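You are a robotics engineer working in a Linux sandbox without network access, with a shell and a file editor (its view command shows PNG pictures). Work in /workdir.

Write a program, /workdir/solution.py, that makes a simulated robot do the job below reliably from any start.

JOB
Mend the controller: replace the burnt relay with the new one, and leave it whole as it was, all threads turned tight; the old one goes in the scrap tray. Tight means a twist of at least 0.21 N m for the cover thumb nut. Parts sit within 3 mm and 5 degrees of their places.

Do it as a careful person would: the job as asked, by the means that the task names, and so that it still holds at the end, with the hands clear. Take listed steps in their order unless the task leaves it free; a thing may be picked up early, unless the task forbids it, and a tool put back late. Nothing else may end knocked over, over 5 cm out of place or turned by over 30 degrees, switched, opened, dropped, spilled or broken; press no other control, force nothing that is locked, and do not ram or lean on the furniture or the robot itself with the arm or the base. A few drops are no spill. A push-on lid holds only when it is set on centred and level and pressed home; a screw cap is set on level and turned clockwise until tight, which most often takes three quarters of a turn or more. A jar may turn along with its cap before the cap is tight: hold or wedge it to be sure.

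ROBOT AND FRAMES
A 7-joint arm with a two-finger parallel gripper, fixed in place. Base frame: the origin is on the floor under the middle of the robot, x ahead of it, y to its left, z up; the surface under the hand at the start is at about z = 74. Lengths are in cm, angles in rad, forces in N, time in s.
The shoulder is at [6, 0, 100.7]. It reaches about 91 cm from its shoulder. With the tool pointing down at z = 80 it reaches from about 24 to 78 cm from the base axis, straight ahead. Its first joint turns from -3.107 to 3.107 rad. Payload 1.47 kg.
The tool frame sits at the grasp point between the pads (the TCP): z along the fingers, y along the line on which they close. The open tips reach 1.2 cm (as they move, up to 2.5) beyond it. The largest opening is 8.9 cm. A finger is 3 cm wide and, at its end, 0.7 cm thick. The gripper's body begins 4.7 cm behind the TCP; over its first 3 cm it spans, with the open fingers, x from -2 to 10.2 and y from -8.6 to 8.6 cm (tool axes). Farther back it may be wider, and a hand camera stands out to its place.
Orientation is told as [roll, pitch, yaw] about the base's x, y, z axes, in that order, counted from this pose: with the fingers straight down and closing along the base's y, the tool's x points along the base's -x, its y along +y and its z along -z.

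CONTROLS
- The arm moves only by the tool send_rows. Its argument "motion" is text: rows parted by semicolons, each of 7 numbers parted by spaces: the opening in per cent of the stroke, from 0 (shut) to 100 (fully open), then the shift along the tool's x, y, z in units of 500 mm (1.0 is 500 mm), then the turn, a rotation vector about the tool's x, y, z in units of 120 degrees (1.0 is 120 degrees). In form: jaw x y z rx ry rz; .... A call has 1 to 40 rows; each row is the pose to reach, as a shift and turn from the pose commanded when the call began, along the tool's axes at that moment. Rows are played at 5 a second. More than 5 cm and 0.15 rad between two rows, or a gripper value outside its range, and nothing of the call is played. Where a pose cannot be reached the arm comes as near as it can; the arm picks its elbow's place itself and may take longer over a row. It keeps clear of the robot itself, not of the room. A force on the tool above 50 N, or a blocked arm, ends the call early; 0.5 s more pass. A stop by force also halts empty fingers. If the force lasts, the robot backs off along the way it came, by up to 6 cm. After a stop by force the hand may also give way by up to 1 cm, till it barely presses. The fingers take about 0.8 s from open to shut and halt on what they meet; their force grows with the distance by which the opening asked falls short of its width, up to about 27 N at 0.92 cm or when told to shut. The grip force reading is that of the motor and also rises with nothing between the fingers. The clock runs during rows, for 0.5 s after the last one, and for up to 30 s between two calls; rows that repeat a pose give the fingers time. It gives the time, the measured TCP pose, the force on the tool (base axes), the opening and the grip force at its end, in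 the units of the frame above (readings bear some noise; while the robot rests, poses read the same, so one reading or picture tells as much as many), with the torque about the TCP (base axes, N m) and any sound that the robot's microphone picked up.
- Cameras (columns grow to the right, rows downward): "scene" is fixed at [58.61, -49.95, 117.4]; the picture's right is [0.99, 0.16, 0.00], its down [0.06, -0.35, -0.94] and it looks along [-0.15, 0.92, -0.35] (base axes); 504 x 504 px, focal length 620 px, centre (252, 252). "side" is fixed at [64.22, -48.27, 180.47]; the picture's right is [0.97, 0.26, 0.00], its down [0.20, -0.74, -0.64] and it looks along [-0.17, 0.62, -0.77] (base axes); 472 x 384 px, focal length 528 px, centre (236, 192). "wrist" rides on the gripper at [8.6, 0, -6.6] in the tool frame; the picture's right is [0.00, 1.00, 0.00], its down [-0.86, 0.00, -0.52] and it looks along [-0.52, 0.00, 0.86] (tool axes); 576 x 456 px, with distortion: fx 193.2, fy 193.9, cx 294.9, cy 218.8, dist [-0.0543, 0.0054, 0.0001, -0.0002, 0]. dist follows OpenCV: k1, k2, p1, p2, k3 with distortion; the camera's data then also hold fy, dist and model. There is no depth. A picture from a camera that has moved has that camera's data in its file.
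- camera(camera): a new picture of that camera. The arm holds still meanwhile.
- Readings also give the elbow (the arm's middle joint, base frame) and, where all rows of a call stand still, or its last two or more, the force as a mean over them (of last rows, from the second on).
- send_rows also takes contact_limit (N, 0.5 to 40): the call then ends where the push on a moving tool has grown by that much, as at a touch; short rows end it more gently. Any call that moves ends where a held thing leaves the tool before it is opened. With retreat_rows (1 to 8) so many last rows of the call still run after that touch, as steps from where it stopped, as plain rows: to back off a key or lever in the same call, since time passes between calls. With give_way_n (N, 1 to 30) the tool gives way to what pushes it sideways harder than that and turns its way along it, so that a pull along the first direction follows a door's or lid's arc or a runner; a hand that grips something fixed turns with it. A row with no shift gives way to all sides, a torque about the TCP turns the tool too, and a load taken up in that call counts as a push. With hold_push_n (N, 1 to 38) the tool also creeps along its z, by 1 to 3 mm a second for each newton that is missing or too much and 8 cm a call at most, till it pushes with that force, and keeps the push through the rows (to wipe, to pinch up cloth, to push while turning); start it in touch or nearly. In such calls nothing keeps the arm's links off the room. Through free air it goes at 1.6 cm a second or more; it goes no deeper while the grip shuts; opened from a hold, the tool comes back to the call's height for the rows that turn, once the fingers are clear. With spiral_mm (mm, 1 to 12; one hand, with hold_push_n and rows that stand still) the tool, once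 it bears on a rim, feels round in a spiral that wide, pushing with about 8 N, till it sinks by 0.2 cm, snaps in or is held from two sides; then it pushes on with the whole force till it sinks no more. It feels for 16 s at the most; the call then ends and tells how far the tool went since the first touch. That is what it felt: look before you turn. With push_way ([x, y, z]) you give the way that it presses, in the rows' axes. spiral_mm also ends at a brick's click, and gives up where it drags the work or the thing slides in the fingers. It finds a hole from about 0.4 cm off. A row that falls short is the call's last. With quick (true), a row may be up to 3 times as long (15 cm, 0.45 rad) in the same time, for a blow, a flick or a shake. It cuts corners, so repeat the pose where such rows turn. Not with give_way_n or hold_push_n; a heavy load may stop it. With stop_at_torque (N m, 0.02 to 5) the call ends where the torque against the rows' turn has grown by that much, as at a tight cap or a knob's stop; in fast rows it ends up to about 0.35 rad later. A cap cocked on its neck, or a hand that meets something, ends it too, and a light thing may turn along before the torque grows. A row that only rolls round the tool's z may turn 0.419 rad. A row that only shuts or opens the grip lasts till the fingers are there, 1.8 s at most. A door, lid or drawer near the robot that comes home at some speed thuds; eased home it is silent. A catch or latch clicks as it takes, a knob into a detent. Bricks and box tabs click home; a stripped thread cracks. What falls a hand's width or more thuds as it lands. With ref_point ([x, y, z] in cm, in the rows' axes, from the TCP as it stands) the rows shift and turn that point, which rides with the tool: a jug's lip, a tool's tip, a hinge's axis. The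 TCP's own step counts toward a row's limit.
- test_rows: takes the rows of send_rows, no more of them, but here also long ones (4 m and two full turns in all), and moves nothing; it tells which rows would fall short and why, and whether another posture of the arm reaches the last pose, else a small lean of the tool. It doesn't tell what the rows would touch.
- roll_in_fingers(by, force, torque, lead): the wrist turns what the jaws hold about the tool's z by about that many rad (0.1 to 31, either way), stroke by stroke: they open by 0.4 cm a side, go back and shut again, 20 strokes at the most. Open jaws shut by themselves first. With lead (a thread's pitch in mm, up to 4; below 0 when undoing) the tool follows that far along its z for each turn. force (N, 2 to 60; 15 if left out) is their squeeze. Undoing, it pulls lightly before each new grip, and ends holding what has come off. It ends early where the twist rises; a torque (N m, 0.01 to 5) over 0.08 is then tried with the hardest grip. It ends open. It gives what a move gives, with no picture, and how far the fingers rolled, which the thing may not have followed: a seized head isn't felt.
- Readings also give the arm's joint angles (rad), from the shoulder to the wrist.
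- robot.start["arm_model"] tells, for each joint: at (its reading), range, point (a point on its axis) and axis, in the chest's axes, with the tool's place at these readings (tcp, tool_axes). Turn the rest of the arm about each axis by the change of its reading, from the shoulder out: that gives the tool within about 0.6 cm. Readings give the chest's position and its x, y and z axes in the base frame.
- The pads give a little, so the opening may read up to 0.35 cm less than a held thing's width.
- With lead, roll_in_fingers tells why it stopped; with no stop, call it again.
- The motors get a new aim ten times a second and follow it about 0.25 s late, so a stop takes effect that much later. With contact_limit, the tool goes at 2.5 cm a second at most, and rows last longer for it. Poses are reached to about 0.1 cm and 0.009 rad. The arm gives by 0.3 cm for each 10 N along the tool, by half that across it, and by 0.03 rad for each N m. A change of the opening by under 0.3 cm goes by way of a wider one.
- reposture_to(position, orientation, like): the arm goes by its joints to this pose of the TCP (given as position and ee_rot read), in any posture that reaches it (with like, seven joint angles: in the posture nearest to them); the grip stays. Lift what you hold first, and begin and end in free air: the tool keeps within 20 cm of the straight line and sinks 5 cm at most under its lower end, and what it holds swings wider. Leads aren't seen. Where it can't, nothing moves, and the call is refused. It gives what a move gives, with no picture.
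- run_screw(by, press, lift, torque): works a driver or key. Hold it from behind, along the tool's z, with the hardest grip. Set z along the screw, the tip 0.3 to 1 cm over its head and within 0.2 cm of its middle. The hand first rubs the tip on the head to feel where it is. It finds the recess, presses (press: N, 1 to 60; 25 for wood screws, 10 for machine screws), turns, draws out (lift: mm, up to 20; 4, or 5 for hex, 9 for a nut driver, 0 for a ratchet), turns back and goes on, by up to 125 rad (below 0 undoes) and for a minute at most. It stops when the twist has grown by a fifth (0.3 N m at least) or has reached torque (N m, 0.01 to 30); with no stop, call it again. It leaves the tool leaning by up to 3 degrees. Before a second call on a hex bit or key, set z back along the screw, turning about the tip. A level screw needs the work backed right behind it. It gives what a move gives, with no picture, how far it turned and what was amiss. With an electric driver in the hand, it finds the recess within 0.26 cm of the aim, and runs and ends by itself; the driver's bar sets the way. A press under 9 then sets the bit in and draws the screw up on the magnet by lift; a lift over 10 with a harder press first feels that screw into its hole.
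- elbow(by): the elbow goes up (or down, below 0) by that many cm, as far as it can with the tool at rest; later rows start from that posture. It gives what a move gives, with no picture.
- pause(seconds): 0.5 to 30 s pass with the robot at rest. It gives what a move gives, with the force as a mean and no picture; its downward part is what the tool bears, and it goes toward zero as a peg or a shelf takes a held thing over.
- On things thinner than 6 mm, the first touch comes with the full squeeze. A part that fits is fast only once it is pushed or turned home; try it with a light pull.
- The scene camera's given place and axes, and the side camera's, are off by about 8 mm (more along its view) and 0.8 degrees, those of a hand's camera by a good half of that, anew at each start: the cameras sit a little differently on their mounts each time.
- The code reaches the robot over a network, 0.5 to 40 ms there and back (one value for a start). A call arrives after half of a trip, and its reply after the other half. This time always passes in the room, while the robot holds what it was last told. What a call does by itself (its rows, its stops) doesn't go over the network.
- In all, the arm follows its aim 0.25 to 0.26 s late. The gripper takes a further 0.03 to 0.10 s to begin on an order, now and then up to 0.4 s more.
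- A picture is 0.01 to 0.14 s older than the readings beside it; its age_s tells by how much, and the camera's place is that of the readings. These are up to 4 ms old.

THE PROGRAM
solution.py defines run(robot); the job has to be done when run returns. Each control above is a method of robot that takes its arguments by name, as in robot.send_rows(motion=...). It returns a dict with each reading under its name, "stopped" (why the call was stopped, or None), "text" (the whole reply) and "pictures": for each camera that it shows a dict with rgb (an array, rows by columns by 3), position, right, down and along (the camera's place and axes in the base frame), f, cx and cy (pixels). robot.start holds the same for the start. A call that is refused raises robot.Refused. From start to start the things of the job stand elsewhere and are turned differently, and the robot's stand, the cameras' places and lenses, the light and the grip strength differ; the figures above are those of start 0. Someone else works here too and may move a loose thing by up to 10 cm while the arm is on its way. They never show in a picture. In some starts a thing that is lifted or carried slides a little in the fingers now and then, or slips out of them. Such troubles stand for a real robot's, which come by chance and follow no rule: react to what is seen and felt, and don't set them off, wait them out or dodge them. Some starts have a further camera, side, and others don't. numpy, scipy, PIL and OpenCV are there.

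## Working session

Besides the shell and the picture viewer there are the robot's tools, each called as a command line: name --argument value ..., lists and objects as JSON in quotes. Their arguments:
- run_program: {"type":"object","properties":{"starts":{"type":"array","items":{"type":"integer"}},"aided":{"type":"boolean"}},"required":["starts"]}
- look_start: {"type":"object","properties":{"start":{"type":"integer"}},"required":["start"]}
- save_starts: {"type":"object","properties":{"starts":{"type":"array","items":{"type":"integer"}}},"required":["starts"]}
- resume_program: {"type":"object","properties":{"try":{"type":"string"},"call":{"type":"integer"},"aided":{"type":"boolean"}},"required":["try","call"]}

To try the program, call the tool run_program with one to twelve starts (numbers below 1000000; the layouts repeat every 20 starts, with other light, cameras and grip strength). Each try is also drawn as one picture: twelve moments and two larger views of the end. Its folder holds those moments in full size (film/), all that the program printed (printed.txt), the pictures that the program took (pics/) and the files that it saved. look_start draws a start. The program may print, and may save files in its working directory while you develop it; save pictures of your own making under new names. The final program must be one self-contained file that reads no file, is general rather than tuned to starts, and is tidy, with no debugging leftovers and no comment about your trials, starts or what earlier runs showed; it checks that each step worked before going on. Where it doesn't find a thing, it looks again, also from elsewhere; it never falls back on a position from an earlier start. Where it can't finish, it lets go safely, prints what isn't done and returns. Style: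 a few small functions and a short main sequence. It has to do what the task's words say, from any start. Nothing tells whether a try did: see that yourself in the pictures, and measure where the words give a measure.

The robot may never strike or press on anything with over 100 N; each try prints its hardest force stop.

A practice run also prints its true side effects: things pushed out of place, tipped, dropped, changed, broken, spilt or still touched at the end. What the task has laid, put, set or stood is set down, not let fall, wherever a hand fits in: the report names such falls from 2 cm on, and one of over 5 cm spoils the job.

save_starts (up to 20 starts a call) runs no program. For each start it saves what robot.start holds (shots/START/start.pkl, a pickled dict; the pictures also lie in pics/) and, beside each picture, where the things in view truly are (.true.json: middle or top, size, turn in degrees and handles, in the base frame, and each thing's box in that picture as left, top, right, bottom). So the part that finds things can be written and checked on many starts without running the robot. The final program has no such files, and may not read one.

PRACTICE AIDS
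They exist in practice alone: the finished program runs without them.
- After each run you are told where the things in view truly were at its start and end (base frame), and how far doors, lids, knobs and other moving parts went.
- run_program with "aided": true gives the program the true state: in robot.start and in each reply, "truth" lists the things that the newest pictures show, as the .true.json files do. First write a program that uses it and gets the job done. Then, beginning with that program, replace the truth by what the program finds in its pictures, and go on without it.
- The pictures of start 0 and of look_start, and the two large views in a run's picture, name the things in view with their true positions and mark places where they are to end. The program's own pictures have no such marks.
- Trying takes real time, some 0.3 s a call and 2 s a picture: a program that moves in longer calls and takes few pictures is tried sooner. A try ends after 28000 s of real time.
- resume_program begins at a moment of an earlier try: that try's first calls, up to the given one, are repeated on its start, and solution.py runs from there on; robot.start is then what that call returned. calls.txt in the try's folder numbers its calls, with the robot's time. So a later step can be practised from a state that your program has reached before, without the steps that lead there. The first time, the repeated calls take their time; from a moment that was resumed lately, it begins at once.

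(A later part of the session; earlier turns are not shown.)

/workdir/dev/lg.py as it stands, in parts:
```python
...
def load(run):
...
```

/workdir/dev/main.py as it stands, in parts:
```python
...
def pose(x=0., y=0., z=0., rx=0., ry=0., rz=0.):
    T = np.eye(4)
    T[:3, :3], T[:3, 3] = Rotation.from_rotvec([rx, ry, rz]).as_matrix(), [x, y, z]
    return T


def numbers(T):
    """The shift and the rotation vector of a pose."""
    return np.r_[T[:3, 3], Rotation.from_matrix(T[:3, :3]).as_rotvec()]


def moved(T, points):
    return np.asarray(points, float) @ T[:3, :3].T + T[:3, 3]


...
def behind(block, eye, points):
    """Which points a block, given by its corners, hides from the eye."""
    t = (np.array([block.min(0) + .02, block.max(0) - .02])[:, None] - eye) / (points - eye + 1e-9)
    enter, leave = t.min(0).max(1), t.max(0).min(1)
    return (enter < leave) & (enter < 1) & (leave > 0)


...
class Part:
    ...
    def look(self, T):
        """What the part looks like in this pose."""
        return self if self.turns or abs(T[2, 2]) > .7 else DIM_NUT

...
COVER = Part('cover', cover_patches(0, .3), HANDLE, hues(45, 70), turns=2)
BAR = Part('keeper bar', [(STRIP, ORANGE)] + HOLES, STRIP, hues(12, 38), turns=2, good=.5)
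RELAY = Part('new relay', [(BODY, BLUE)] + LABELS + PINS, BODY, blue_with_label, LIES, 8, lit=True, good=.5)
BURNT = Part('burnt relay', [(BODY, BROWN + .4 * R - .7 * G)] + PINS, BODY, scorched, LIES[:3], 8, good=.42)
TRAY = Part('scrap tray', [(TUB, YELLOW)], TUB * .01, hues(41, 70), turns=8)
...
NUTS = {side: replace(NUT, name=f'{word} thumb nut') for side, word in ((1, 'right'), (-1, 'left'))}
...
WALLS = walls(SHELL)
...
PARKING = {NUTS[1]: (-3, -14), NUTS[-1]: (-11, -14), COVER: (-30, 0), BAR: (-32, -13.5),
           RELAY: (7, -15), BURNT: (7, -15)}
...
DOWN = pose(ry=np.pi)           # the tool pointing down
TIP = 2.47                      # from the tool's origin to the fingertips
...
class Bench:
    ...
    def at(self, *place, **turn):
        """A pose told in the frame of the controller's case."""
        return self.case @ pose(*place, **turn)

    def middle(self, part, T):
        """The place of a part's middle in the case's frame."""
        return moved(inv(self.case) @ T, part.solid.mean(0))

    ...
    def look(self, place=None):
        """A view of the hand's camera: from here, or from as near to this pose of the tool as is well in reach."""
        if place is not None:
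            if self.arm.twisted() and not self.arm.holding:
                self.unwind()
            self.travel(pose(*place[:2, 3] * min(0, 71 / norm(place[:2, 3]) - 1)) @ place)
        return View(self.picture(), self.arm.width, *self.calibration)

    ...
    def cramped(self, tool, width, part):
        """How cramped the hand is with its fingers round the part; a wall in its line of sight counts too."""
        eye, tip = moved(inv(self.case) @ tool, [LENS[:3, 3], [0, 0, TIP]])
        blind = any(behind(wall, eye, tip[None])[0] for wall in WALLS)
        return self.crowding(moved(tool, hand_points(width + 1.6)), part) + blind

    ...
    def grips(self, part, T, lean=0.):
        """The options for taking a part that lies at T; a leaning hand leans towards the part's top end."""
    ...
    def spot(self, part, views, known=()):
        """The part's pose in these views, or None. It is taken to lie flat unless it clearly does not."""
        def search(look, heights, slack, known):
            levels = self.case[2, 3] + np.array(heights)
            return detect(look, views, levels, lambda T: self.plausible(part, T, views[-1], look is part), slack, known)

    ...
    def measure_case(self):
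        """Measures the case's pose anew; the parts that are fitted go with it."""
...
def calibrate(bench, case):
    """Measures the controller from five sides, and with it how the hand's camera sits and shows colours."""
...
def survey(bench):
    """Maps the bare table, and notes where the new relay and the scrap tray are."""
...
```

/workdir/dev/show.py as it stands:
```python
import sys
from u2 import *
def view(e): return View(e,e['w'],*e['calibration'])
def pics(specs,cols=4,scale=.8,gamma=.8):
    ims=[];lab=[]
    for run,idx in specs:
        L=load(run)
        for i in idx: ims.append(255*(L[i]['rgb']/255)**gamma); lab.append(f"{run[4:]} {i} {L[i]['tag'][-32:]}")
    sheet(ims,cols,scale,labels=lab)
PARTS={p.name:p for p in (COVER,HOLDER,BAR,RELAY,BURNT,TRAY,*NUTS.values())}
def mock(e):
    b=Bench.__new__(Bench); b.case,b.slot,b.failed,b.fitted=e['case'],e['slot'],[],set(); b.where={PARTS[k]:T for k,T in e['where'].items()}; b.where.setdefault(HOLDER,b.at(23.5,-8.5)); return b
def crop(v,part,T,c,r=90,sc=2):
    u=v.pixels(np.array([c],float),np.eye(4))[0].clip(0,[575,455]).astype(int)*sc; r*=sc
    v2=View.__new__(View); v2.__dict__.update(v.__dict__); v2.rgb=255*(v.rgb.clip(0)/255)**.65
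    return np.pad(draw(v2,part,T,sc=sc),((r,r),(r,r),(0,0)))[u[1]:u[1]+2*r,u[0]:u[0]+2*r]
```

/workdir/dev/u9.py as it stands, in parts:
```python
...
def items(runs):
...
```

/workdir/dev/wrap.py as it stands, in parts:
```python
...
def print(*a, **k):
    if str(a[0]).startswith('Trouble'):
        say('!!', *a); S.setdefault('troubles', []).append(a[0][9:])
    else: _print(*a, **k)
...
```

View /workdir/dev/cs.png

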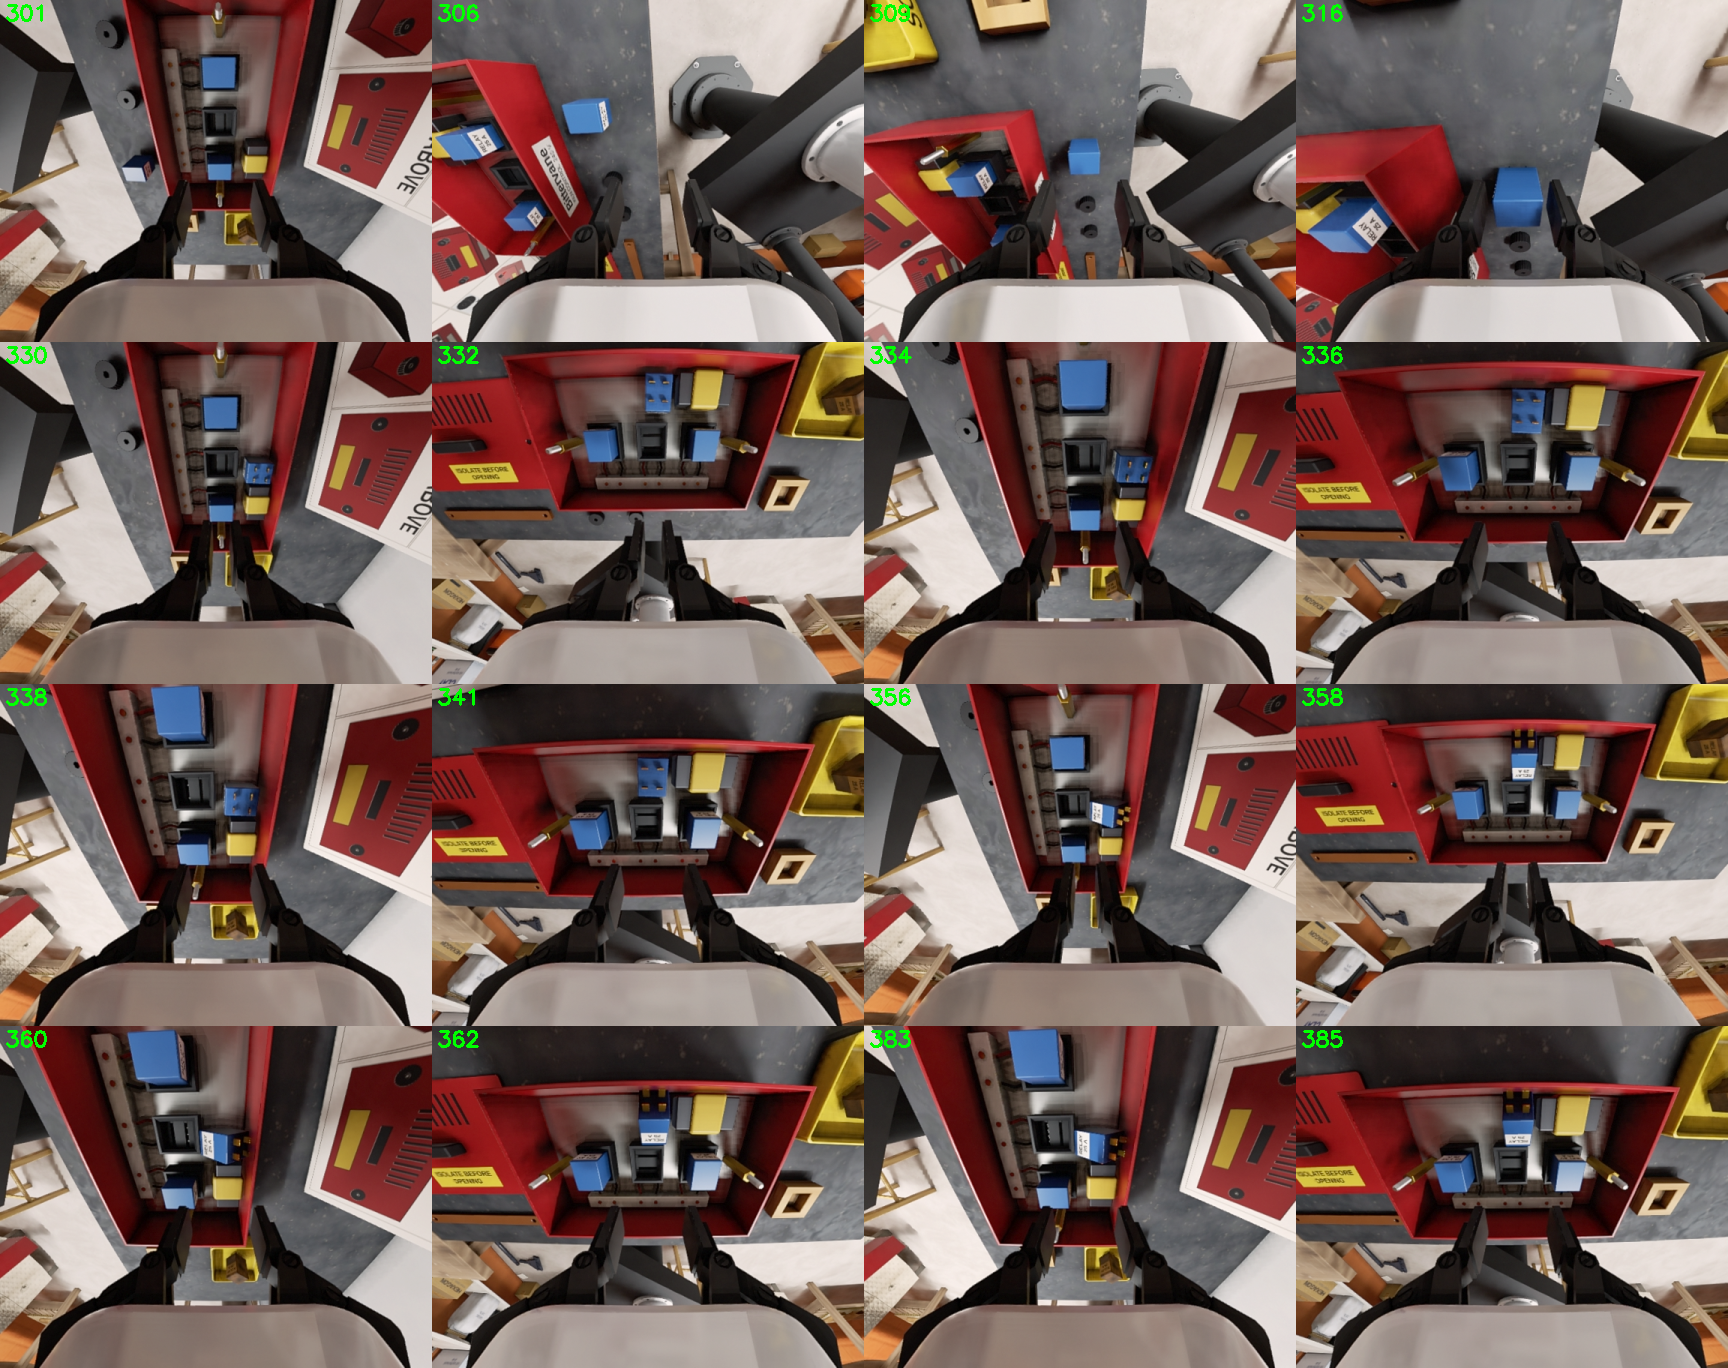

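```bash
cd /workdir/runs/027_start107/film; python -c "
import cv2,numpy as np
ims=[cv2.imread(f) for f in ['08_628s.png','09_737s.png','10_864s.png']]
print(ims[0].shape)
h,w=ims[0].shape[:2]
cv2.imwrite('/workdir/dev/cs.png',np.hstack([cv2.resize(i[int(.35*h):int(.9*h),int(.2*w):int(.75*w)],(600,600),interpolation=cv2.INTER_CUBIC) for i in ims]))
"; cat /workdir/dev/fake.py | head -70; sed -n 1,200p /workdir/dev/wrap.py
```

```text
(400, 640, 3)
# a crude kinematic stand-in, to catch slips of the pen in travel/grips/resting
from show import *
L=load('020_start20'); e=L[-1]; b=mock(L[40]); b.fitted=set(); b.misses=0
class A(Arm):
    def __init__(s): s.tool=b.at(0,0,12)@DOWN; s.width=s.opening=3; s.holding=0; s.twist=0; s.wrist=0
    def move(s,T,*a,**k): s.tool=T; print('  move',numbers(inv(b.case)@T)[:3]); return False
    def reaches(s,T): return True
b.arm=A()
for part,T in ((BAR,b.at(-32,-13.5)),(BAR,b.at(-6.15,-2.8,6.09,rx=1.51,ry=.28,rz=-.28)),(RELAY,b.at(20,-14,rz=.7)),(RELAY,b.at(7,-15,1.67,rx=QUARTER)),(BURNT,b.at(18.55,5.71,1.37,rx=1.98,ry=.44,rz=-1.98)),(BURNT,b.at(10.6,3.8,.7,rz=.26)),(COVER,b.at(-30,0)),(NUTS[1],b.at(-3,-14))):
    b.arm.holding=0; t0=time.time(); g,w,c=b.choose(b.grips(part,T),part); print(part.name,numbers(inv(b.case)@g@DOWN),round(w,2),round(c,2),'cramped',round(b.cramped(g,w,part),2),round(time.time()-t0,1))
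    b.arm.tool=pose(z=2.5)@g; b.arm.holding=1; b.part=part; b.held=inv(g)@T
    ts=resting(part,DOWN@b.held,b.at(*PARKING[part])); t=b.choose([(S@inv(b.held),3,0) for S in ts],part)[0]; print('  to',numbers(inv(b.case)@t@DOWN)); b.travel(t)


# ================================================================ DEV WRAPPER
import pickle, time, traceback, sys
np.set_printoptions(precision=2, suppress=True, linewidth=200)
_print = print
def print(*a, **k):
    if str(a[0]).startswith('Trouble'):
        say('!!', *a); S.setdefault('troubles', []).append(a[0][9:])
    else: _print(*a, **k)
TRACE = open('trace.txt', 'w'); LOG = []; S = dict(truth={}, t=0, bench=None)
NAMES = {'cover': 'controller cover', 'keeper bar': 'keeper bar', 'new relay': 'relay', 'burnt relay': 'burnt relay', 'scrap tray': 'scrap tray',
         'wooden holder': 'holder', 'right thumb nut': 'cover thumb nut', 'left thumb nut': 'cover thumb nut'}
HALF = {'holder': 1.1, 'controller cover': 1.35, 'keeper bar': .4, 'relay': 2.5, 'burnt relay': 2.5, 'scrap tray': .4, 'cover thumb nut': .7}
SKIP = ('mean force','t','position','ee_rot','ft_force','moment','gripper_width','finger_force','joint angles','elbow','chest position','chest axes',"joints allow a turn about the tool's z of")
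def say(*a): print(f"{S['t']:7.1f}", *a, file=TRACE, flush=True)
def loc(T): return numbers(inv(S['bench'].case) @ T) if S['bench'] else numbers(T)
def versus(part, T):
    name = NAMES.get(part.name); ts = [t for t in S['truth'] if t['name'] == name]
    if T is None or not ts: return 'none' if T is None else 'no truth'
    c = moved(T, [0, 0, HALF[name]]) - [0, 0, S['bench'].case[2, 3] - 74]
    t = min(ts, key=lambda t: norm(c - t.get('centre', t.get('top'))))
    e = S['bench'].case[:3, :3].T @ (c - t.get('centre', t.get('top')))
    return f"ERR {e} yaw {(np.degrees(np.arctan2(T[1, 0], T[0, 0])) - t['yaw'] + 90) % 180 - 90:.1f} tilt {np.degrees(np.arccos(np.clip(T[2, 2], -1, 1))):.0f}/{t.get('tilt')}"
def inject(r, kw):
    b = S['bench']
    if S.get('drop') is None or not b.arm.holding: return
    rows = kw['motion'].split('; '); p = np.array([[0, 0, 0]] + [[float(x) * 50 for x in row.split()[1:4]] for row in rows])
    gone = norm(np.diff(p, axis=0), axis=1).cumsum()
    if gone[-1] <= S['drop']:
        S['drop'] -= gone[-1]; return
    k = int(np.argmax(gone > S['drop'])); S['drop'] = None; w = (b.arm.holding + 1.2) / .089
    say('!! INJECTED DROP', b.part.name, loc(b.arm.tool @ pose(*p[k + 1]))[:3])
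    r.send_rows(**dict(kw, motion='; '.join(rows[:k] + [f'{w} ' + row.split(' ', 1)[1] for row in rows[k:]])))
    r.send_rows(motion=f'{w} 0 0 -.04 0 0 0; {w} 0 0 -.08 0 0 0')
    return r.send_rows(motion='0 0 0 0 0 0 0; 0 0 0 0 0 0 0')
def redrop(bench, part):
    arm, rng = bench.arm, S['rng']
    if part is RELAY: bench.measure_case()
    if part is BURNT and bench.slot is None:
        bench.slot = 0; bench.where[BURNT] = bench.at(0, 0, RELAY_Z); bench.fitted.add(BURNT)
    bench.take(part) if part in RELAYS else take_squarely(bench, part)
    say('!! TAKEN', part.name)
    home = {COVER: bench.at(z=RIM), BAR: bench.at(z=BAR_Z), NUTS[1]: bench.at(STUD_X, 0, LID), NUTS[-1]: bench.at(-STUD_X, 0, LID)}.get(part, bench.at(z=RELAY_Z + 2.5 * (bench.held[2, 2] > -.9)))
    away = bench.where[TRAY] if part is BURNT else bench.free_place(part)
    def hover(place):
        ts = resting(part, DOWN @ bench.held, place)
        return bench.choose([(T @ inv(bench.held), arm.width, 0) for T in ts], part)[0]
    ends = [home, away] if rng.random() < .65 else [away, home]
    goal = hover(ends[0]); bench.travel(goal); arm.move(pose(z=2.8) @ goal, .6, contact_limit=4)
    S['drop'] = rng.uniform(0, 24) + (ends[0] is away) * (15 if part in LONG else 8)
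    try:
        for k in range(1, 9): bench.travel(hover(ends[k % 2]))
    except Retry as e:
        S['drop'] = None
        if 'slipped' not in str(e): raise
        recover(bench)
def torque(bench, side):
    arm = bench.arm; bench.grasp(NUTS[side]); arm.regrip(0); out = []
    def yaw(d): return min((t for t in S['truth'] if t['name'] == 'cover thumb nut'), key=lambda t: norm(t['centre'] - arm.tool[:3, 3]))['yaw']
    for k in range(14):
        d = bench.robot.send_rows(motion=arm.motion([[0, 0, 0, 0, 0, .012]] * 3)); arm.note(d); bench.look()
        out.append((round(abs(d['moment'][2]), 2), round(yaw(d))))
        if out[-1][0] > .3: break
    _print('torque', side, out[0], out[-3:]); bench.let_go()
def curve(bench, side):
    arm = bench.arm; bench.grasp(NUTS[side]); out = []
    def yaw():
        bench.look(); return min((t for t in S['truth'] if t['name'] == 'cover thumb nut'), key=lambda t: norm(t['centre'] - arm.tool[:3, 3]))['yaw']
    y0 = yaw(); arm.regrip(1); arm.roll(.8, PITCH, rate=.1); arm.roll(-.5, PITCH); out.append(('undone', wrap(np.radians(yaw() - y0))))
    for tq in (.1, .15, .2, .25, .3, .3, .3, .35, .4) if side > 0 else (.3, .3, .3, .4, .5):
        arm.note(bench.robot.roll_in_fingers(by=6, lead=1, torque=tq)); txt = arm.text.split('stopped:')[-1][:28] if 'asked for' not in arm.text else ''
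        out.append((tq, round(np.degrees(wrap(np.radians(yaw() - y0))), 1), txt))
    _print('curve', side, ' '.join(f'{o[0]}:{o[1]:.1f}{"".join(o[2:])}' for o in out)); bench.let_go()
def to_holder(bench):
    H = bench.find(HOLDER); take_squarely(bench, RELAY)
    H = pose(*H[:3, 3], rz=heading(bench.case) + (heading(H) - heading(bench.case) + QUARTER / 2) % QUARTER - QUARTER / 2)
    target = bench.carry([H @ pose(z=.4, rz=t) for t in (0, np.pi)]); h = bench.lower(target); bench.release(target)
    del bench.where[RELAY], bench.where[HOLDER]; bench.look(); _print('in holder', round(h, 2), [(t['centre'], t['tilt']) for t in S['truth'] if t['name'] == 'relay'])
    survey(bench); _print('survey', RELAY in bench.where, HOLDER in bench.where)
class Spy:
    def __init__(s, r): s.r, s.start, s.Refused = r, r.start, r.Refused
    def __getattr__(s, name):
        def call(**kw):
            if time.time() - S['t0'] > CAP: raise SystemExit('cap')
            d = inject(s.r, kw) if name == 'send_rows' else None
            d = d or getattr(s.r, name)(**kw)
            if 'truth' in d: S['truth'] = d['truth']
            who = [f.name for f in traceback.extract_stack()[:-1] if f.name not in ('call', 'wrapped', 'run', '<module>', 'attempt', 'play', '<genexpr>', 'picture', 'tried', '<lambda>')]
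            who = who[who.index('_job') + 1:] if '_job' in who else who
            if name == 'camera':
                c = dict(d['pictures'][kw['camera']]); b = S['bench']
                c['png'] = cv2.imencode('.png', np.ascontiguousarray(c.pop('rgb')))[1]
                LOG.append(dict(c, tag='>'.join(who), cam=kw['camera'], p=b.arm.tool[:3, 3], R=b.arm.tool[:3, :3], w=b.arm.width, truth=S['truth'], t=S['t'],
                                case=b.case, calibration=b.calibration, held=b.held, part=b.part and b.part.name, slot=b.slot, where={p.name: T for p, T in b.where.items()}))
                say('   PIC', len(LOG) - 1, '>'.join(who))
            elif name == 'test_rows':
                if 'every row is in reach' not in d['text']: say('   test_rows', d['text'][:150].replace('\n', ' '))
            else:
                S['t'] = d['t']; T = pose(*d['position'], *Rotation.from_euler('xyz', d['ee_rot']).as_rotvec())
                say('  ', '>'.join(who[1:]), name if name != 'send_rows' else '', {k: v for k, v in kw.items() if k != 'motion'} or '', loc(T), 'F', d['ft_force'], 'Mz', d['moment'][2], 'w', d['gripper_width'], 'q', np.array(d['joint angles'])[[2, 4, 5, 6]],
                    [l[:90] for l in d['text'].split('\n') if l.split(':')[0] not in SKIP] or '')
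            return d
        return call
def hook(cls, name, after):
    f = getattr(cls, name)
    def wrapped(self, *a, **k):
        t0 = time.process_time()
        try: r = f(self, *a, **k)
        except Retry as e:
            say('!!', name, e); raise
        say('*', name, after(self, r, *a), f'cpu {time.process_time() - t0:.1f}')
        return r
    setattr(cls, name, wrapped)
def case_err(b):
    ts = [t for t in S['truth'] if t['name'] == 'kiln controller']
    return ts and f"ERR {b.case[:3, 3] - ts[0]['centre'] + [0, 0, 4.2]} yaw {np.degrees(heading(b.case)) - ts[0]['yaw']:.2f}"
hook(Bench, 'spot', lambda b, r, part, *a: f"{part.name} {None if r is None else loc(r)} {versus(part, r)}")
hook(Bench, 'find', lambda b, r, part: f"{part.name} {loc(r)} {versus(part, r)}")
hook(Bench, 'measure_case', lambda b, r: case_err(b))
hook(Bench, 'has_slid', lambda b, r: f"{r} {np.array(b.scores)} {b.part.name} held {numbers(inv(DOWN) @ b.held)} {versus(b.part, b.arm.tool @ b.held)}")
hook(Bench, 'confirm', lambda b, r, part, T: f"{r} {part.name} {loc(b.where[part])} {versus(part, b.where[part])}")
hook(Bench, 'free_place', lambda b, r, part: f"{part.name} {loc(r)}")
hook(Bench, 'lower', lambda b, r, *a: round(r, 2))
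hook(Bench, 'grasp', lambda b, r, part, *a: f"{part.name} held {numbers(inv(DOWN) @ b.held)}")
_init = Bench.__init__
def init(self, robot): _init(self, robot); S['bench'] = self
Bench.__init__ = init
_attempt, _run = attempt, run
def attempt(bench, step, *args):
    say('=====', step.__name__, [getattr(a, 'name', a) for a in args], case_err(bench))
    def _job(): return _attempt(bench, step, *args)
    ok = _job()
    say('=====', 'OK' if ok else 'FAILED')
    if not ok: print('FAILED', step.__name__, [getattr(a, 'name', a) for a in args], round(S['t']))
    return ok
def run(robot):
    global DROPS
    if isinstance(DROPS, list): DROPS = DROPS[int(robot.start['pictures']['wrist']['rgb'].sum()) % len(DROPS)]; _print(DROPS)
    t0 = S['t0'] = time.time(); S['rng'] = np.random.default_rng(int(abs(sum(robot.start['position'])) * 1000 + robot.start['pictures']['wrist']['rgb'].sum()))
    del STEPS[DROPS.get('last', 99):]
    for part, at in ((RELAY, 7), (BURNT, 6), (BAR, 6), (COVER, 5), (NUTS[1], 3)):
        if DROPS.get(part.name):
            STEPS[at:at] = [('drop', redrop, part)] * DROPS[part.name] + [('again', take_off, part)] * (part not in (RELAY, BURNT))
    if DROPS.get('torque'): STEPS.append(('torque', torque, 1 if S['rng'].random() < .5 else -1))
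    if DROPS.get('curve'): STEPS.extend([('c', curve, 1), ('c', curve, -1)])
    if DROPS.get('holder'): STEPS.insert(2, ('h', to_holder))
    try: _run(Spy(robot))
    except SystemExit: print('CAP')
    finally:
        b = S['bench']; pickle.dump(LOG, open('log.pkl', 'wb')); np.save('clutter.npy', moved(inv(b.case), b.clutter) if b.clutter is not None else [])
        print('sim', S['t'], 'wall', round(time.time() - t0), 'pics', len(LOG), {k[:40]: S['troubles'].count(k) for k in dict.fromkeys(S.get('troubles', []))})
```

View /workdir/dev/cs.png

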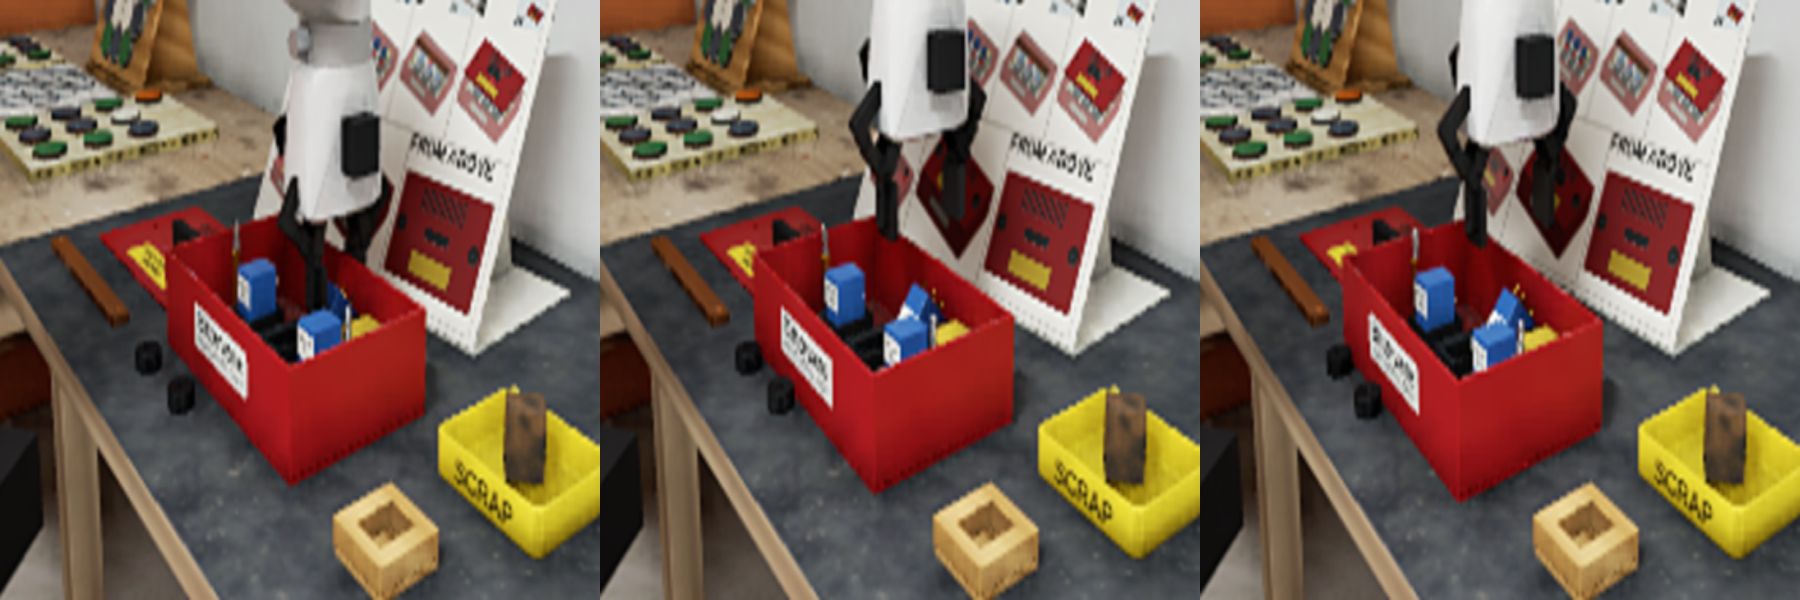

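```bash
cd /workdir/dev; export OMP_NUM_THREADS=1; cat > rep.py <<'EOF'
# offline replay of an unaided try from its saved pictures
import json, pickle, sys, os
from main import *
np.set_printoptions(precision=2, suppress=True, linewidth=200)
def pic(run,n):
    d=json.load(open(f'/workdir/runs/{run}/pics/{n:03d}_wrist.json')); d['rgb']=cv2.imread(f'/workdir/runs/{run}/pics/{n:03d}_wrist.png')[...,::-1].copy(); return d
class A(Arm):
    def __init__(s): s.tool=pose(40,35,90,rz=-.8)@DOWN; s.width=s.opening=8.87; s.holding=0; s.twist=0; s.wrist=0; s.joints=[0]*7
    def move(s,T,*a,**k): s.tool=T; return False
    def reaches(s,T): return True
def bench(run,case,cal,sur):
    b=Bench.__new__(Bench); b.arm=A(); b.calibration=(); b.slot=None; b.where={}; b.fitted=set(); b.part=b.held=None; b.failed=[]; b.misses=0
    b.queue=list(cal)+list(sur); b.picture=lambda: pic(run,b.queue.pop(0)); b.travel=lambda T:None
    calibrate(b,case); survey(b); return b
if __name__=='__main__':
    run='027_start107'
    b=bench(run,pose(40.7,35.4,74,rz=-np.pi/4),(8,10,13,15,19),(23,25,28))
    print(numbers(b.case),[ (p.name,numbers(inv(b.case)@T)) for p,T in b.where.items()])
    b.slot=0; b.fitted=set()
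    for p in (*NUTS.values(),COVER,BAR): b.where[p]=b.at(*PARKING[p])
    b.where[BURNT]=b.where[TRAY]@pose(z=.4)
    state=dict(case=b.case,calibration=b.calibration,clutter=b.clutter,slot=0,where={p.name:T for p,T in b.where.items()})
    pickle.dump(state,open('state107.pkl','wb'))
    out=[]
    for c,v in (((330,332),(338,341)),((356,358),(360,362)),((379,381),(383,385)),((403,406),(408,410))):
        b.arm.width=1; b.queue=list(c); b.measure_case(); b.arm.width=5; b.queue=list(v)
        T=b.spot(RELAY,[b.look(),b.look()]); print('case',numbers(inv(state['case'])@b.case),'relay mid',b.middle(RELAY,T),'\n',(inv(b.case)@T)[:3,:3].T.ravel())
        out.append((b.case,T))
        o=sorted(((b.cramped(g,w,RELAY)+e,w,e,g) for g,w,e in b.grips(RELAY,T)),key=lambda x:x[0])
        for cost,w,e,g in o[:8]:
            L=inv(b.case)@g; print('   cost %.1f w %.1f extra %.1f'%(cost,w,e),'tips',moved(L,[[0,-w/2-.8,TIP],[0,w/2+.8,TIP]]).ravel(),'z',L[:3,2])
    pickle.dump(out,open('poses107.pkl','wb'))
EOF
python rep.py
```

```text
[40.75 35.36 74.03  0.    0.   -0.79] [('cover', array([0. , 0. , 7.4, 0. , 0. , 0. ])), ('keeper bar', array([0. , 0. , 6.3, 0. , 0. , 0. ])), ('right thumb nut', array([10.8,  0. ,  7.7,  0. ,  0. ,  0. ])), ('left thumb nut', array([-10.8,   0. ,   7.7,   0. ,   0. ,   0. ])), ('scrap tray', array([25.09,  6.04,  0.  ,  0.  ,  0.  ,  3.14])), ('new relay', array([  7.65, -13.83,   0.  ,   0.  ,   0.  ,   3.08])), ('wooden holder', array([23.5 , -8.63,  0.  ,  0.  ,  0.  ,  1.57]))]
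case [ 0.01 -0.04  0.    0.    0.   -0.  ] relay mid [0.75 5.23 2.77] 
 [-1.    0.05  0.    0.05  1.    0.    0.    0.   -1.  ]
   cost 7.7 w 3.5 extra 3.6 tips [0.75 3.15 4.37 0.75 8.22 4.37] z [-0. -0. -1.]
   cost 7.7 w 3.5 extra 3.6 tips [0.75 8.22 4.37 0.75 3.15 4.37] z [-0.  0. -1.]
   cost 8.2 w 3.5 extra 2.4 tips [0.75 3.15 3.27 0.75 8.22 3.27] z [-0. -0. -1.]
   cost 8.2 w 3.5 extra 2.4 tips [0.75 8.22 3.27 0.75 3.15 3.27] z [-0.  0. -1.]
   cost 9.2 w 3.5 extra 5.3 tips [-0.09  3.15  4.37 -0.09  8.22  4.37] z [-0. -0. -1.]
   cost 9.2 w 3.5 extra 5.3 tips [-0.09  8.22  4.37 -0.09  3.15  4.37] z [-0.  0. -1.]
   cost 9.5 w 3.3 extra 3.4 tips [-0.98  3.29  3.27 -0.74  8.23  3.27] z [-0. -0. -1.]
   cost 9.5 w 3.3 extra 3.4 tips [-0.74  8.23  3.27 -0.98  3.29  3.27] z [ 0. -0. -1.]
case [-0.   -1.87  0.    0.    0.    0.  ] relay mid [0.81 5.04 3.4 ] 
 [ 1.   -0.01  0.   -0.01 -0.7   0.72 -0.01 -0.72 -0.7 ]
   cost 4.0 w 5.9 extra 3.5 tips [0.81 1.58 3.79 0.81 9.1  3.79] z [-0. -0. -1.]
   cost 4.0 w 5.9 extra 3.5 tips [0.81 9.1  3.79 0.81 1.58 3.79] z [-0.  0. -1.]
   cost 4.8 w 5.9 extra 4.7 tips [0.81 1.58 4.89 0.81 9.1  4.89] z [-0. -0. -1.]
   cost 4.8 w 5.9 extra 4.7 tips [0.81 9.1  4.89 0.81 1.58 4.89] z [-0.  0. -1.]
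   cost 5.3 w 5.9 extra 4.7 tips [0.81 8.65 3.79 0.81 1.13 3.79] z [-0.  0. -1.]
   cost 5.3 w 5.9 extra 4.7 tips [0.81 1.13 3.79 0.81 8.65 3.79] z [-0. -0. -1.]
   cost 5.6 w 5.9 extra 4.7 tips [0.81 9.55 3.79 0.81 2.03 3.79] z [-0.  0. -1.]
   cost 5.6 w 5.9 extra 4.7 tips [0.81 2.03 3.79 0.81 9.55 3.79] z [-0. -0. -1.]
case [ 0.04 -2.46  0.    0.    0.   -0.  ] relay mid [0.84 5.05 3.42] 
 [ 1.   -0.01  0.   -0.01 -0.69  0.72 -0.01 -0.72 -0.69]
   cost 4.0 w 5.9 extra 3.5 tips [0.84 1.59 3.8  0.84 9.11 3.8 ] z [ 0.  0. -1.]
   cost 4.0 w 5.9 extra 3.5 tips [0.84 9.11 3.8  0.84 1.59 3.8 ] z [ 0. -0. -1.]
   cost 4.8 w 5.9 extra 4.7 tips [0.84 1.59 4.9  0.84 9.11 4.9 ] z [ 0.  0. -1.]
   cost 4.8 w 5.9 extra 4.7 tips [0.84 9.11 4.9  0.84 1.59 4.9 ] z [ 0. -0. -1.]
   cost 5.3 w 5.9 extra 4.7 tips [0.84 1.14 3.8  0.84 8.66 3.8 ] z [ 0.  0. -1.]
   cost 5.3 w 5.9 extra 4.7 tips [0.84 8.66 3.8  0.84 1.14 3.8 ] z [ 0. -0. -1.]
   cost 5.6 w 5.9 extra 4.7 tips [0.84 2.04 3.8  0.84 9.56 3.8 ] z [ 0.  0. -1.]
   cost 5.6 w 5.9 extra 4.7 tips [0.84 9.56 3.8  0.84 2.04 3.8 ] z [ 0. -0. -1.]
case [ 0.06 -2.83  0.    0.    0.   -0.  ] relay mid [0.8  5.07 3.42] 
 [ 1.   -0.01 -0.   -0.01 -0.69  0.72 -0.01 -0.72 -0.69]
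   cost 4.0 w 5.9 extra 3.5 tips [0.81 1.6  3.81 0.81 9.13 3.81] z [ 0.  0. -1.]
   cost 4.0 w 5.9 extra 3.5 tips [0.81 9.13 3.81 0.81 1.6  3.81] z [ 0. -0. -1.]
   cost 4.8 w 5.9 extra 4.7 tips [0.81 1.6  4.91 0.81 9.13 4.91] z [ 0.  0. -1.]
   cost 4.8 w 5.9 extra 4.7 tips [0.81 9.13 4.91 0.81 1.6  4.91] z [ 0. -0. -1.]
   cost 5.3 w 5.9 extra 4.7 tips [0.81 1.15 3.81 0.81 8.68 3.81] z [ 0.  0. -1.]
   cost 5.3 w 5.9 extra 4.7 tips [0.81 8.68 3.81 0.81 1.15 3.81] z [ 0. -0. -1.]
   cost 5.6 w 5.9 extra 4.7 tips [0.81 2.05 3.81 0.81 9.58 3.81] z [ 0.  0. -1.]
   cost 5.6 w 5.9 extra 4.7 tips [0.81 9.58 3.81 0.81 2.05 3.81] z [ 0. -0. -1.]
```

```bash
cd /workdir/dev; export OMP_NUM_THREADS=1; ls ../runs | sed 's/_start.*//' | uniq -c | tr '\n' ' '; echo; f=$(ls ../runs/026*/trace.txt | head -1); grep -n "grasp" $f | sed -n 30,42p | cut -c1-220; cat tl.sh; cat drops.py | head -40
```

```text
      1 002       1 003       1 004       1 005       1 006       4 007       4 008      12 009       2 010       2 011       3 012      12 013       4 014      12 015      12 016      12 017       1 018      12 019       2 020      12 021      12 022      12 023      12 024       4 025      12 026      12 027 
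222:  326.4    PIC 29 take_off>take>grasp>find>measure_case>look_from>look
223:  329.9    take>grasp>find>measure_case>look_from>look>travel>move   [ 0.02 -5.56 16.83  0.    0.   -1.57] F [-0.3, -0.7, -0.1] Mz 0.04 w 4.18 q [0.61 0.01 0.92 0.11] 
224:  329.9    PIC 30 take_off>take>grasp>find>measure_case>look_from>look
227:  333.4    take>grasp>travel>move   [ 0.    0.06 13.83 -0.    0.   -0.  ] F [-0.5, 0.5, -0.6] Mz 0.0 w 3.22 q [ 0.67 -0.2   0.9  -1.32] 
228:  334.6    take>grasp>settle   [ 0.01 -0.02 13.83 -0.    0.   -0.  ] F [-1.0, 0.0, -0.7] Mz 0.02 w 3.22 q [ 0.67 -0.2   0.9  -1.32] 
229:  336.9    take>grasp>move  {'contact_limit': 4} [-0.04 -0.02 10.3  -0.    0.   -0.  ] F [0.0, -0.1, -0.2] Mz 0.04 w 3.22 q [ 0.64 -0.26  0.81 -1.27] 
230:  338.2    take>grasp>fingers   [-0.04 -0.01 10.33 -0.   -0.    0.  ] F [0.7, 0.0, 1.1] Mz -0.04 w 1.6 q [ 0.64 -0.26  0.81 -1.28] 
231:  338.2 * grasp cover held [ 0.04  0.   -2.93  0.    0.    0.  ] cpu 0.2
252:  367.0    take>grasp>find>measure_case>look_from>look>travel>move   [ 2.58  0.13 17.09  0.   -0.   -0.  ] F [0.6, -0.1, -0.3] Mz 0.01 w 2.97 q [-0.07  0.01  0.96 -1.52] 
253:  367.0    PIC 33 take_off>take>grasp>find>measure_case>look_from>look
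254:  370.4    take>grasp>find>measure_case>look_from>look>travel>move   [ 0.08 -5.8  17.06  0.    0.   -1.57] F [0.1, 0.1, -0.2] Mz 0.0 w 2.97 q [-0.04 -0.    0.93  0.12] 
255:  370.4    PIC 34 take_off>take>grasp>find>measure_case>look_from>look
258:  373.9    take>grasp>travel>move   [-1.66  0.06 12.19 -0.01  0.    0.  ] F [1.3, 0.9, 0.8] Mz 0.02 w 3.76 q [-0.05  0.02  0.84 -1.45] 
#!/bin/bash
# usage: tl.sh run t0 t1 [pattern]  -- condensed trace
awk -v a=$2 -v b=$3 '$1>=a && $1<=b' /workdir/runs/$1/trace.txt | grep -E "${4:-!! [TI]|\* (find|grasp|lower|has_slid|confirm)|stopped in|fingers .*w|hold_push}" | grep -v "let_go>fingers" | sed -E 's/take_squarely>//; s/take>//; s/F \[.*Mz [-0-9.]+ //; s/ q \[[^]]*\]//; s/cpu.*//; s/: the force on the tool.*//; s/\{.contact_limit.: ([0-9.]+)\}//; s/ +/ /g; s/ relay//' | cut -c1-150
# for each injected drop: where it was let go, where it lay, and whether it was taken again
from show import *
from u8 import NAMES
import re
def drops(run):
    L=load(run); lines=open(f'/workdir/runs/{run}/trace.txt').read().split('\n'); out=[]
    for k,l in enumerate(lines):
        m=re.search(r'([\d.]+) !! INJECTED DROP (.*) \[(.*)\]',l)
        if not m: continue
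        t0=float(m[1]); name=m[2]; tries=0; res='?'; t1=1e9
        for l2 in lines[k+1:]:
            if 'FAILED' in l2: res='FAIL'; t1=float(l2.split()[0]); break
            if '>lift>' in l2 and 'left the' not in l2: res='ok'; t1=float(l2.split()[0]); break
            tries+='!! grasp' in l2
        idx=[i for i,e in enumerate(L) if t0<e['t']<t1]
        ts=[(tr(L[i],NAMES[name][0],moved(L[i]['case'],[0,-9,2])) if name!='new relay' else ([t for t in L[i]['truth'] if t['name']=='relay' and abs(abs(moved(inv(L[i]['case']),t['centre'])[0])-6.2)+abs(moved(inv(L[i]['case']),t['centre'])[1])>.3]+[None])[0],L[i]) for i in idx]
        ts=[x for x in ts if x[0]]
        out.append(dict(run=run,name=name,at=np.array(m[3].split(),float),res=res,tries=tries,idx=idx,dt=t1-t0,truth=ts[0][0] if ts else None,p=moved(inv(ts[0][1]['case']),ts[0][0]['centre']) if ts else None))
    return out
if __name__=='__main__':
    for run in sys.argv[1:]:
        for d in drops(run): print(run[9:],d['name'],d['at'].round().astype(int),'->',None if d['p'] is None else (d['p'].round(1),d['truth']['tilt']),d['res'],d['tries'],round(min(d['dt'],9999)),d['idx'][:1])
```

```bash
cd /workdir/dev; export OMP_NUM_THREADS=1; cat > strad.py <<'EOF'
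# every shutting of the fingers on a loose part in the case: did the fingers straddle a wall, and what came of it
import glob,re,sys,numpy as np
from main import *
np.set_printoptions(precision=1, suppress=True, linewidth=200)
for f in sorted(glob.glob('/workdir/runs/0[12]*/trace.txt')):
    if int(f.split('/')[3][:3])<int(sys.argv[1]): continue
    L=open(f).read().split('\n'); last=None; ev=[]
    for k,l in enumerate(L):
        m=re.search(r'\* find (new relay|burnt relay|keeper bar) \[(.*?)\]',l)
        if m:
            T=pose(*map(float,m[2].split())); part={'n':RELAY,'b':BURNT,'k':BAR}[m[1][0]]; c=moved(T,part.solid.mean(0))
            last=(part,c,T) if abs(c[0])<13 and abs(c[1])<8 and (abs(c[1])>.5 or T[2,2]<.99) else None
        if not last: continue
        m=re.search(r'grasp>(move|fingers) .*?\[(.*?)\] F .* w ([\d.]+)',l)
        if m:
            G=pose(*map(float,m[2].split()))@DOWN; w=float(m[3])
            if m[1]=='move':
                a,b=moved(G,[[0,-w/2,TIP],[0,w/2,TIP]]); st=any(behind(W,a,b[None])[0] for W in WALLS)
                nxt=' '.join(L[k+1:k+14])
                res='blocked' if re.search('in the way',' '.join(L[k+1:k+3])) else 'missed' if 'missed' in nxt else 'slip' if 'slipped' in nxt else 'caught' if 'caught' in nxt else 'OK'
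                ev.append(f"{last[0].name[0]}{last[1]}t{np.degrees(np.arccos(last[2][2,2])):.0f} {'STRADDLE ' if st else ''}{res}")
        if 'drag>play' in l: ev.append('DRAG')
    if ev:
        print(f.split('/')[3]); 
        import itertools
        print('    ','; '.join(f'{k}'+(f' x{n}' if (n:=len(list(g)))>1 else '') for k,g in itertools.groupby(ev)))
EOF
python strad.py 19 | cut -c1-900
```

```text
021_start29
     b[10.8  2.2  3.8]t22 STRADDLE blocked; b[10.6  2.   3.8]t29 blocked; b[11.6  3.2  3.6]t7 STRADDLE missed; b[11.6  3.2  3.5]t4 STRADDLE missed; b[12.8  3.2  3.4]t3 blocked; b[12.8  3.1  3.5]t2 blocked; b[12.2  3.2  3.6]t11 blocked; b[12.3  3.2  3.6]t12 blocked; b[12.4  3.3  3.5]t2 blocked; b[12.3  3.3  3.5]t2 blocked
021_start30
     b[-0.1  0.4  5. ]t10 missed; b[-0.2 -0.3  5.4]t17 OK
021_start31
     b[10.8  5.2  2.2]t92 STRADDLE blocked; b[10.8  5.2  2.3]t92 STRADDLE blocked; b[10.5  3.2  3.5]t20 blocked; b[10.7  3.3  2.6]t17 STRADDLE blocked; b[12.1  2.3  2.7]t16 blocked; b[12.   2.3  2.6]t20 STRADDLE blocked
021_start32
     k[-7.1 -3.7  6.6]t82 OK; k[-6.9 -3.7  6.5]t85 OK; k[-7.8 -3.5  6.7]t88 OK; k[-8.4 -3.6  7. ]t86 OK; k[-6.3 -3.   5.9]t88 blocked; k[-6.1 -3.2  6.1]t88 OK; k[-6.1 -3.3  6.1]t88 OK; k[-6.1 -3.4  6.1]t88 OK; k[-6.2 -3.3  6.1]t88 OK; k[-6.1 -3.3  6.1]t87 OK; k[-6.1 -3.4  6. ]t87 OK; k[-6.1 -3.5  6.1]t88 OK; k[-6.  -3.4  6.1]t88 OK
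021_start33
     b[-8.8  4.2  2.6]t35 blocked; b[-8.8  4.2  2.6]t31 blocked; b[-7.6  5.8  2.1]t22 STRADDLE slip; b[-8.2  8.   2.2]t95 STRADDLE blocked; b[-8.2  8.   2.3]t95 STRADDLE blocked; b[-8.6  7.1  2.3]t95 STRADDLE blocked; b[-8.6  7.2  2.1]t96 blocked; b[-8.9  6.7  2.1]t96 blocked; b[-8.9  6.7  2.1]t95 blocked
021_start34
     b[-3.1  4.   2.5]t87 OK; b[-1.8  4.6  2.5]t86 OK
021_start37
     n[-1.8  5.4  2.2]t7 missed; n[-1.5  5.3  2.6]t21 blocked; n[-4.4  5.5  2.2]t7 blocked; n[-4.4  5.5  2.2]t5 STRADDLE blocked
021_start40
     b[10.9  3.7  3.7]t13 blocked; b[10.7  3.8  3.7]t3 blocked; b[10.9  3.8  4.1]t5 blocked; b[11.   3.9  3.7]t3 blocked; b[11.   3.7  3.7]t4 blocked; b[11.   3.6  3.7]t4 blocked; b[11.5  2.8  3.8]t16 blocked; b[11.5  2.8  3.6]t14 blocked; b[11.9  2.8  3.7]t14 blocked; b[11.9  2.8  3.6]t14 blocked; b[12.2  2.8  3.6]t16 blocked; b[12.1  2.9  3.6]t13 blocked; b[12.3  2.   4.2]t42 STRADDLE blocked
021_start41
     b[0.  0.1 5.3]t94 OK; b[ 1.5 -4.3  3.5]t91 OK; n[ 6.3 -4.3  3.7]t86 OK; n[-1.3  4.5  2. ]t84 OK
021_start42
     b[10.5  3.2  4.8]t24 blocked; b[10.6  3.5  4.4]t65 blocked; b[10.3  3.2  5.1]t24 blocked; b[10.6  3.6  4.5]t66 blocked; b[10.5  3.5  4.6]t57 blocked; b[10.5  3.   4.4]t21 STRADDLE blocked; b[10.6  3.9  4.9]t93 blocked; b[10.7  3.9  4.9]t91 slip; b[10.9  5.8  3.8]t78 STRADDLE blocked; b[10.9  5.8  3.8]t80 STRADDLE blocked; b[11.4  5.   4.1]t76 STRADDLE blocked; b[11.4  5.   4.1]t79 blocked; b[12.   3.9  3.4]t25 blocked; b[11.9  4.   3.4]t31 STRADDLE slip
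021_start43
     b[9.9 2.6 3.5]t14 blocked; b[10.1  2.4  2.5]t19 blocked; b[11.   4.   2.6]t14 STRADDLE blocked; b[10.9  4.1  2.4]t11 STRADDLE blocked; b[12.9  4.  -0.2]t23 blocked; b[12.4  3.9  3.2]t19 STRADDLE blocked
022_start44
     k[-4.6 -1.8  7.4]t5 OK; k[-6.7 -5.5  5.4]t21 OK; k[-4.5 -2.   7.4]t5 OK
022_start45
     k[-6.3 -3.6  5.3]t21 OK
022_start46
     k[-3.1 -3.8  5.4]t16 blocked; k[-3.1 -3.8  5.4]t15 OK; k[-8.6 -4.9  6.3]t19 OK
022_start47
     k[-6.8 -3.1  6.4]t14 OK; k[-4.3 -1.9  7.2]t13 OK
022_start48
     k[-9.6 -5.1  6.5]t20 OK; k[-6.6 -3.4  6.2]t19 OK
022_start51
     k[-0.  -0.   6.8]t12 OK
022_start52
     k[-4.8 -1.8  7.4]t7 OK; k[ 4.  -3.9  1.9]t100 blocked; k[ 0.2 -4.   2. ]t77 blocked; k[ 0.2 -4.   2.1]t77 blocked; k[ 0.1 -4.   2. ]t77 blocked; k[-0.5 -6.5  2.1]t115 STRADDLE blocked; k[-0.4 -6.5  1.7]t116 STRADDLE slip; k[-1.8 -5.8  2.2]t116 STRADDLE slip; k[-0.4 -4.   1.5]t96 blocked
022_start53
     k[-6.3 -3.9  5.2]t27 OK; k[-4.3 -1.9  7.2]t3 OK; k[-9.9 -5.   6.8]t16 OK
022_start54
     k[-4.4 -1.8  7.3]t6 OK
022_start55
     k[-3.1 -4.9  5.4]t14 blocked; k[-3.1 -5.   5.3]t16 OK
023_start60
     n[-1.2 -0.1  4.8]t66 OK; n[ 3.9 -7.9  8.8]t90 OK
023_start61
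     n[-7.7  5.1  2.4]t90 blocked x2; n[-7.7  5.   2.4]t90 slip; n[ 3.9 -4.2  3.1]t65 slip; n[ 3.5 -4.   3.6]t115 slip; n[ 3.4 -3.6  3.8]t33 OK
023_start63
     n[-9.8 -4.4  3.1]t98 STRADDLE slip; n[8.8 0.  4.3]t12 OK
023_start64
     n[-2.6  5.7  2.8]t180 slip; n[-2.7  5.2  2.8]t180 OK
023_start66
     n[ 1.  -4.1  3.4]t97 OK; n[0.5 0.1 4.9]t115 OK; n[0.5 0.1 4.9]t114 missed; n[2.3 1.5 4.7]t90 OK
023_start67
     n[ 3.5 -4.6  3.6]t63 OK
023_start68
     n[ 3.6 -3.7  3.5]t69 slip; n[ 3.4 -4.2  3.9]t65 OK; n[0.6 0.2 4.9]t66 OK; n[ 4.1 -4.   3.5]t98 OK
023_start69
     n[-3.9 -4.   3.4]t85 OK; n[ 6.1 -3.7  4.1]t11 OK; n[-0.  -0.   5.2]t11 OK
023_start78
     n[-1.4 -4.2  4.6]t73 OK; n[-1.1  0.   4.8]t95 blocked; n[-0.8 -0.5  4.8]t85 OK
024_start72
     b[-3.5  5.2  2.4]t90 OK
026_start85
     b[9.8 2.3 3.6]t0 blocked; b[9.7 1.8 3.6]t0 blocked; b[9.7 1.9 5. ]t14 missed; b[10.4  4.2  2.4]t90 STRADDLE blocked; b[10.8  2.8  2.4]t90 STRADDLE blocked; b[10.8  2.8  2.4]t90 blocked; b[10.8  2.8  2.4]t90 STRADDLE blocked x2; b[12.6  2.5  3.6]t0 blocked; b[12.7  2.7  2.4]t90 blocked x3
026_start87
     n[-2.8 -3.3  3.6]t24 OK; n[-2.6 -3.9  3.5]t89 OK
026_start88
     n[ 2.5 -4.6  3.5]t89 OK
026_start90
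     n[-3.  -6.1  3.9]t89 STRADDLE OK; n[ 1.5 -0.1  4.6]t91 OK
026_start92
     n[-0.6  1.8  5. ]t90 OK; n[ 2.6 -4.1  3.3]t71 missed; n[ 3.  -3.9  4. ]t88 OK
026_start94
     b[-0.1 -0.2  5.2]t11 OK
```

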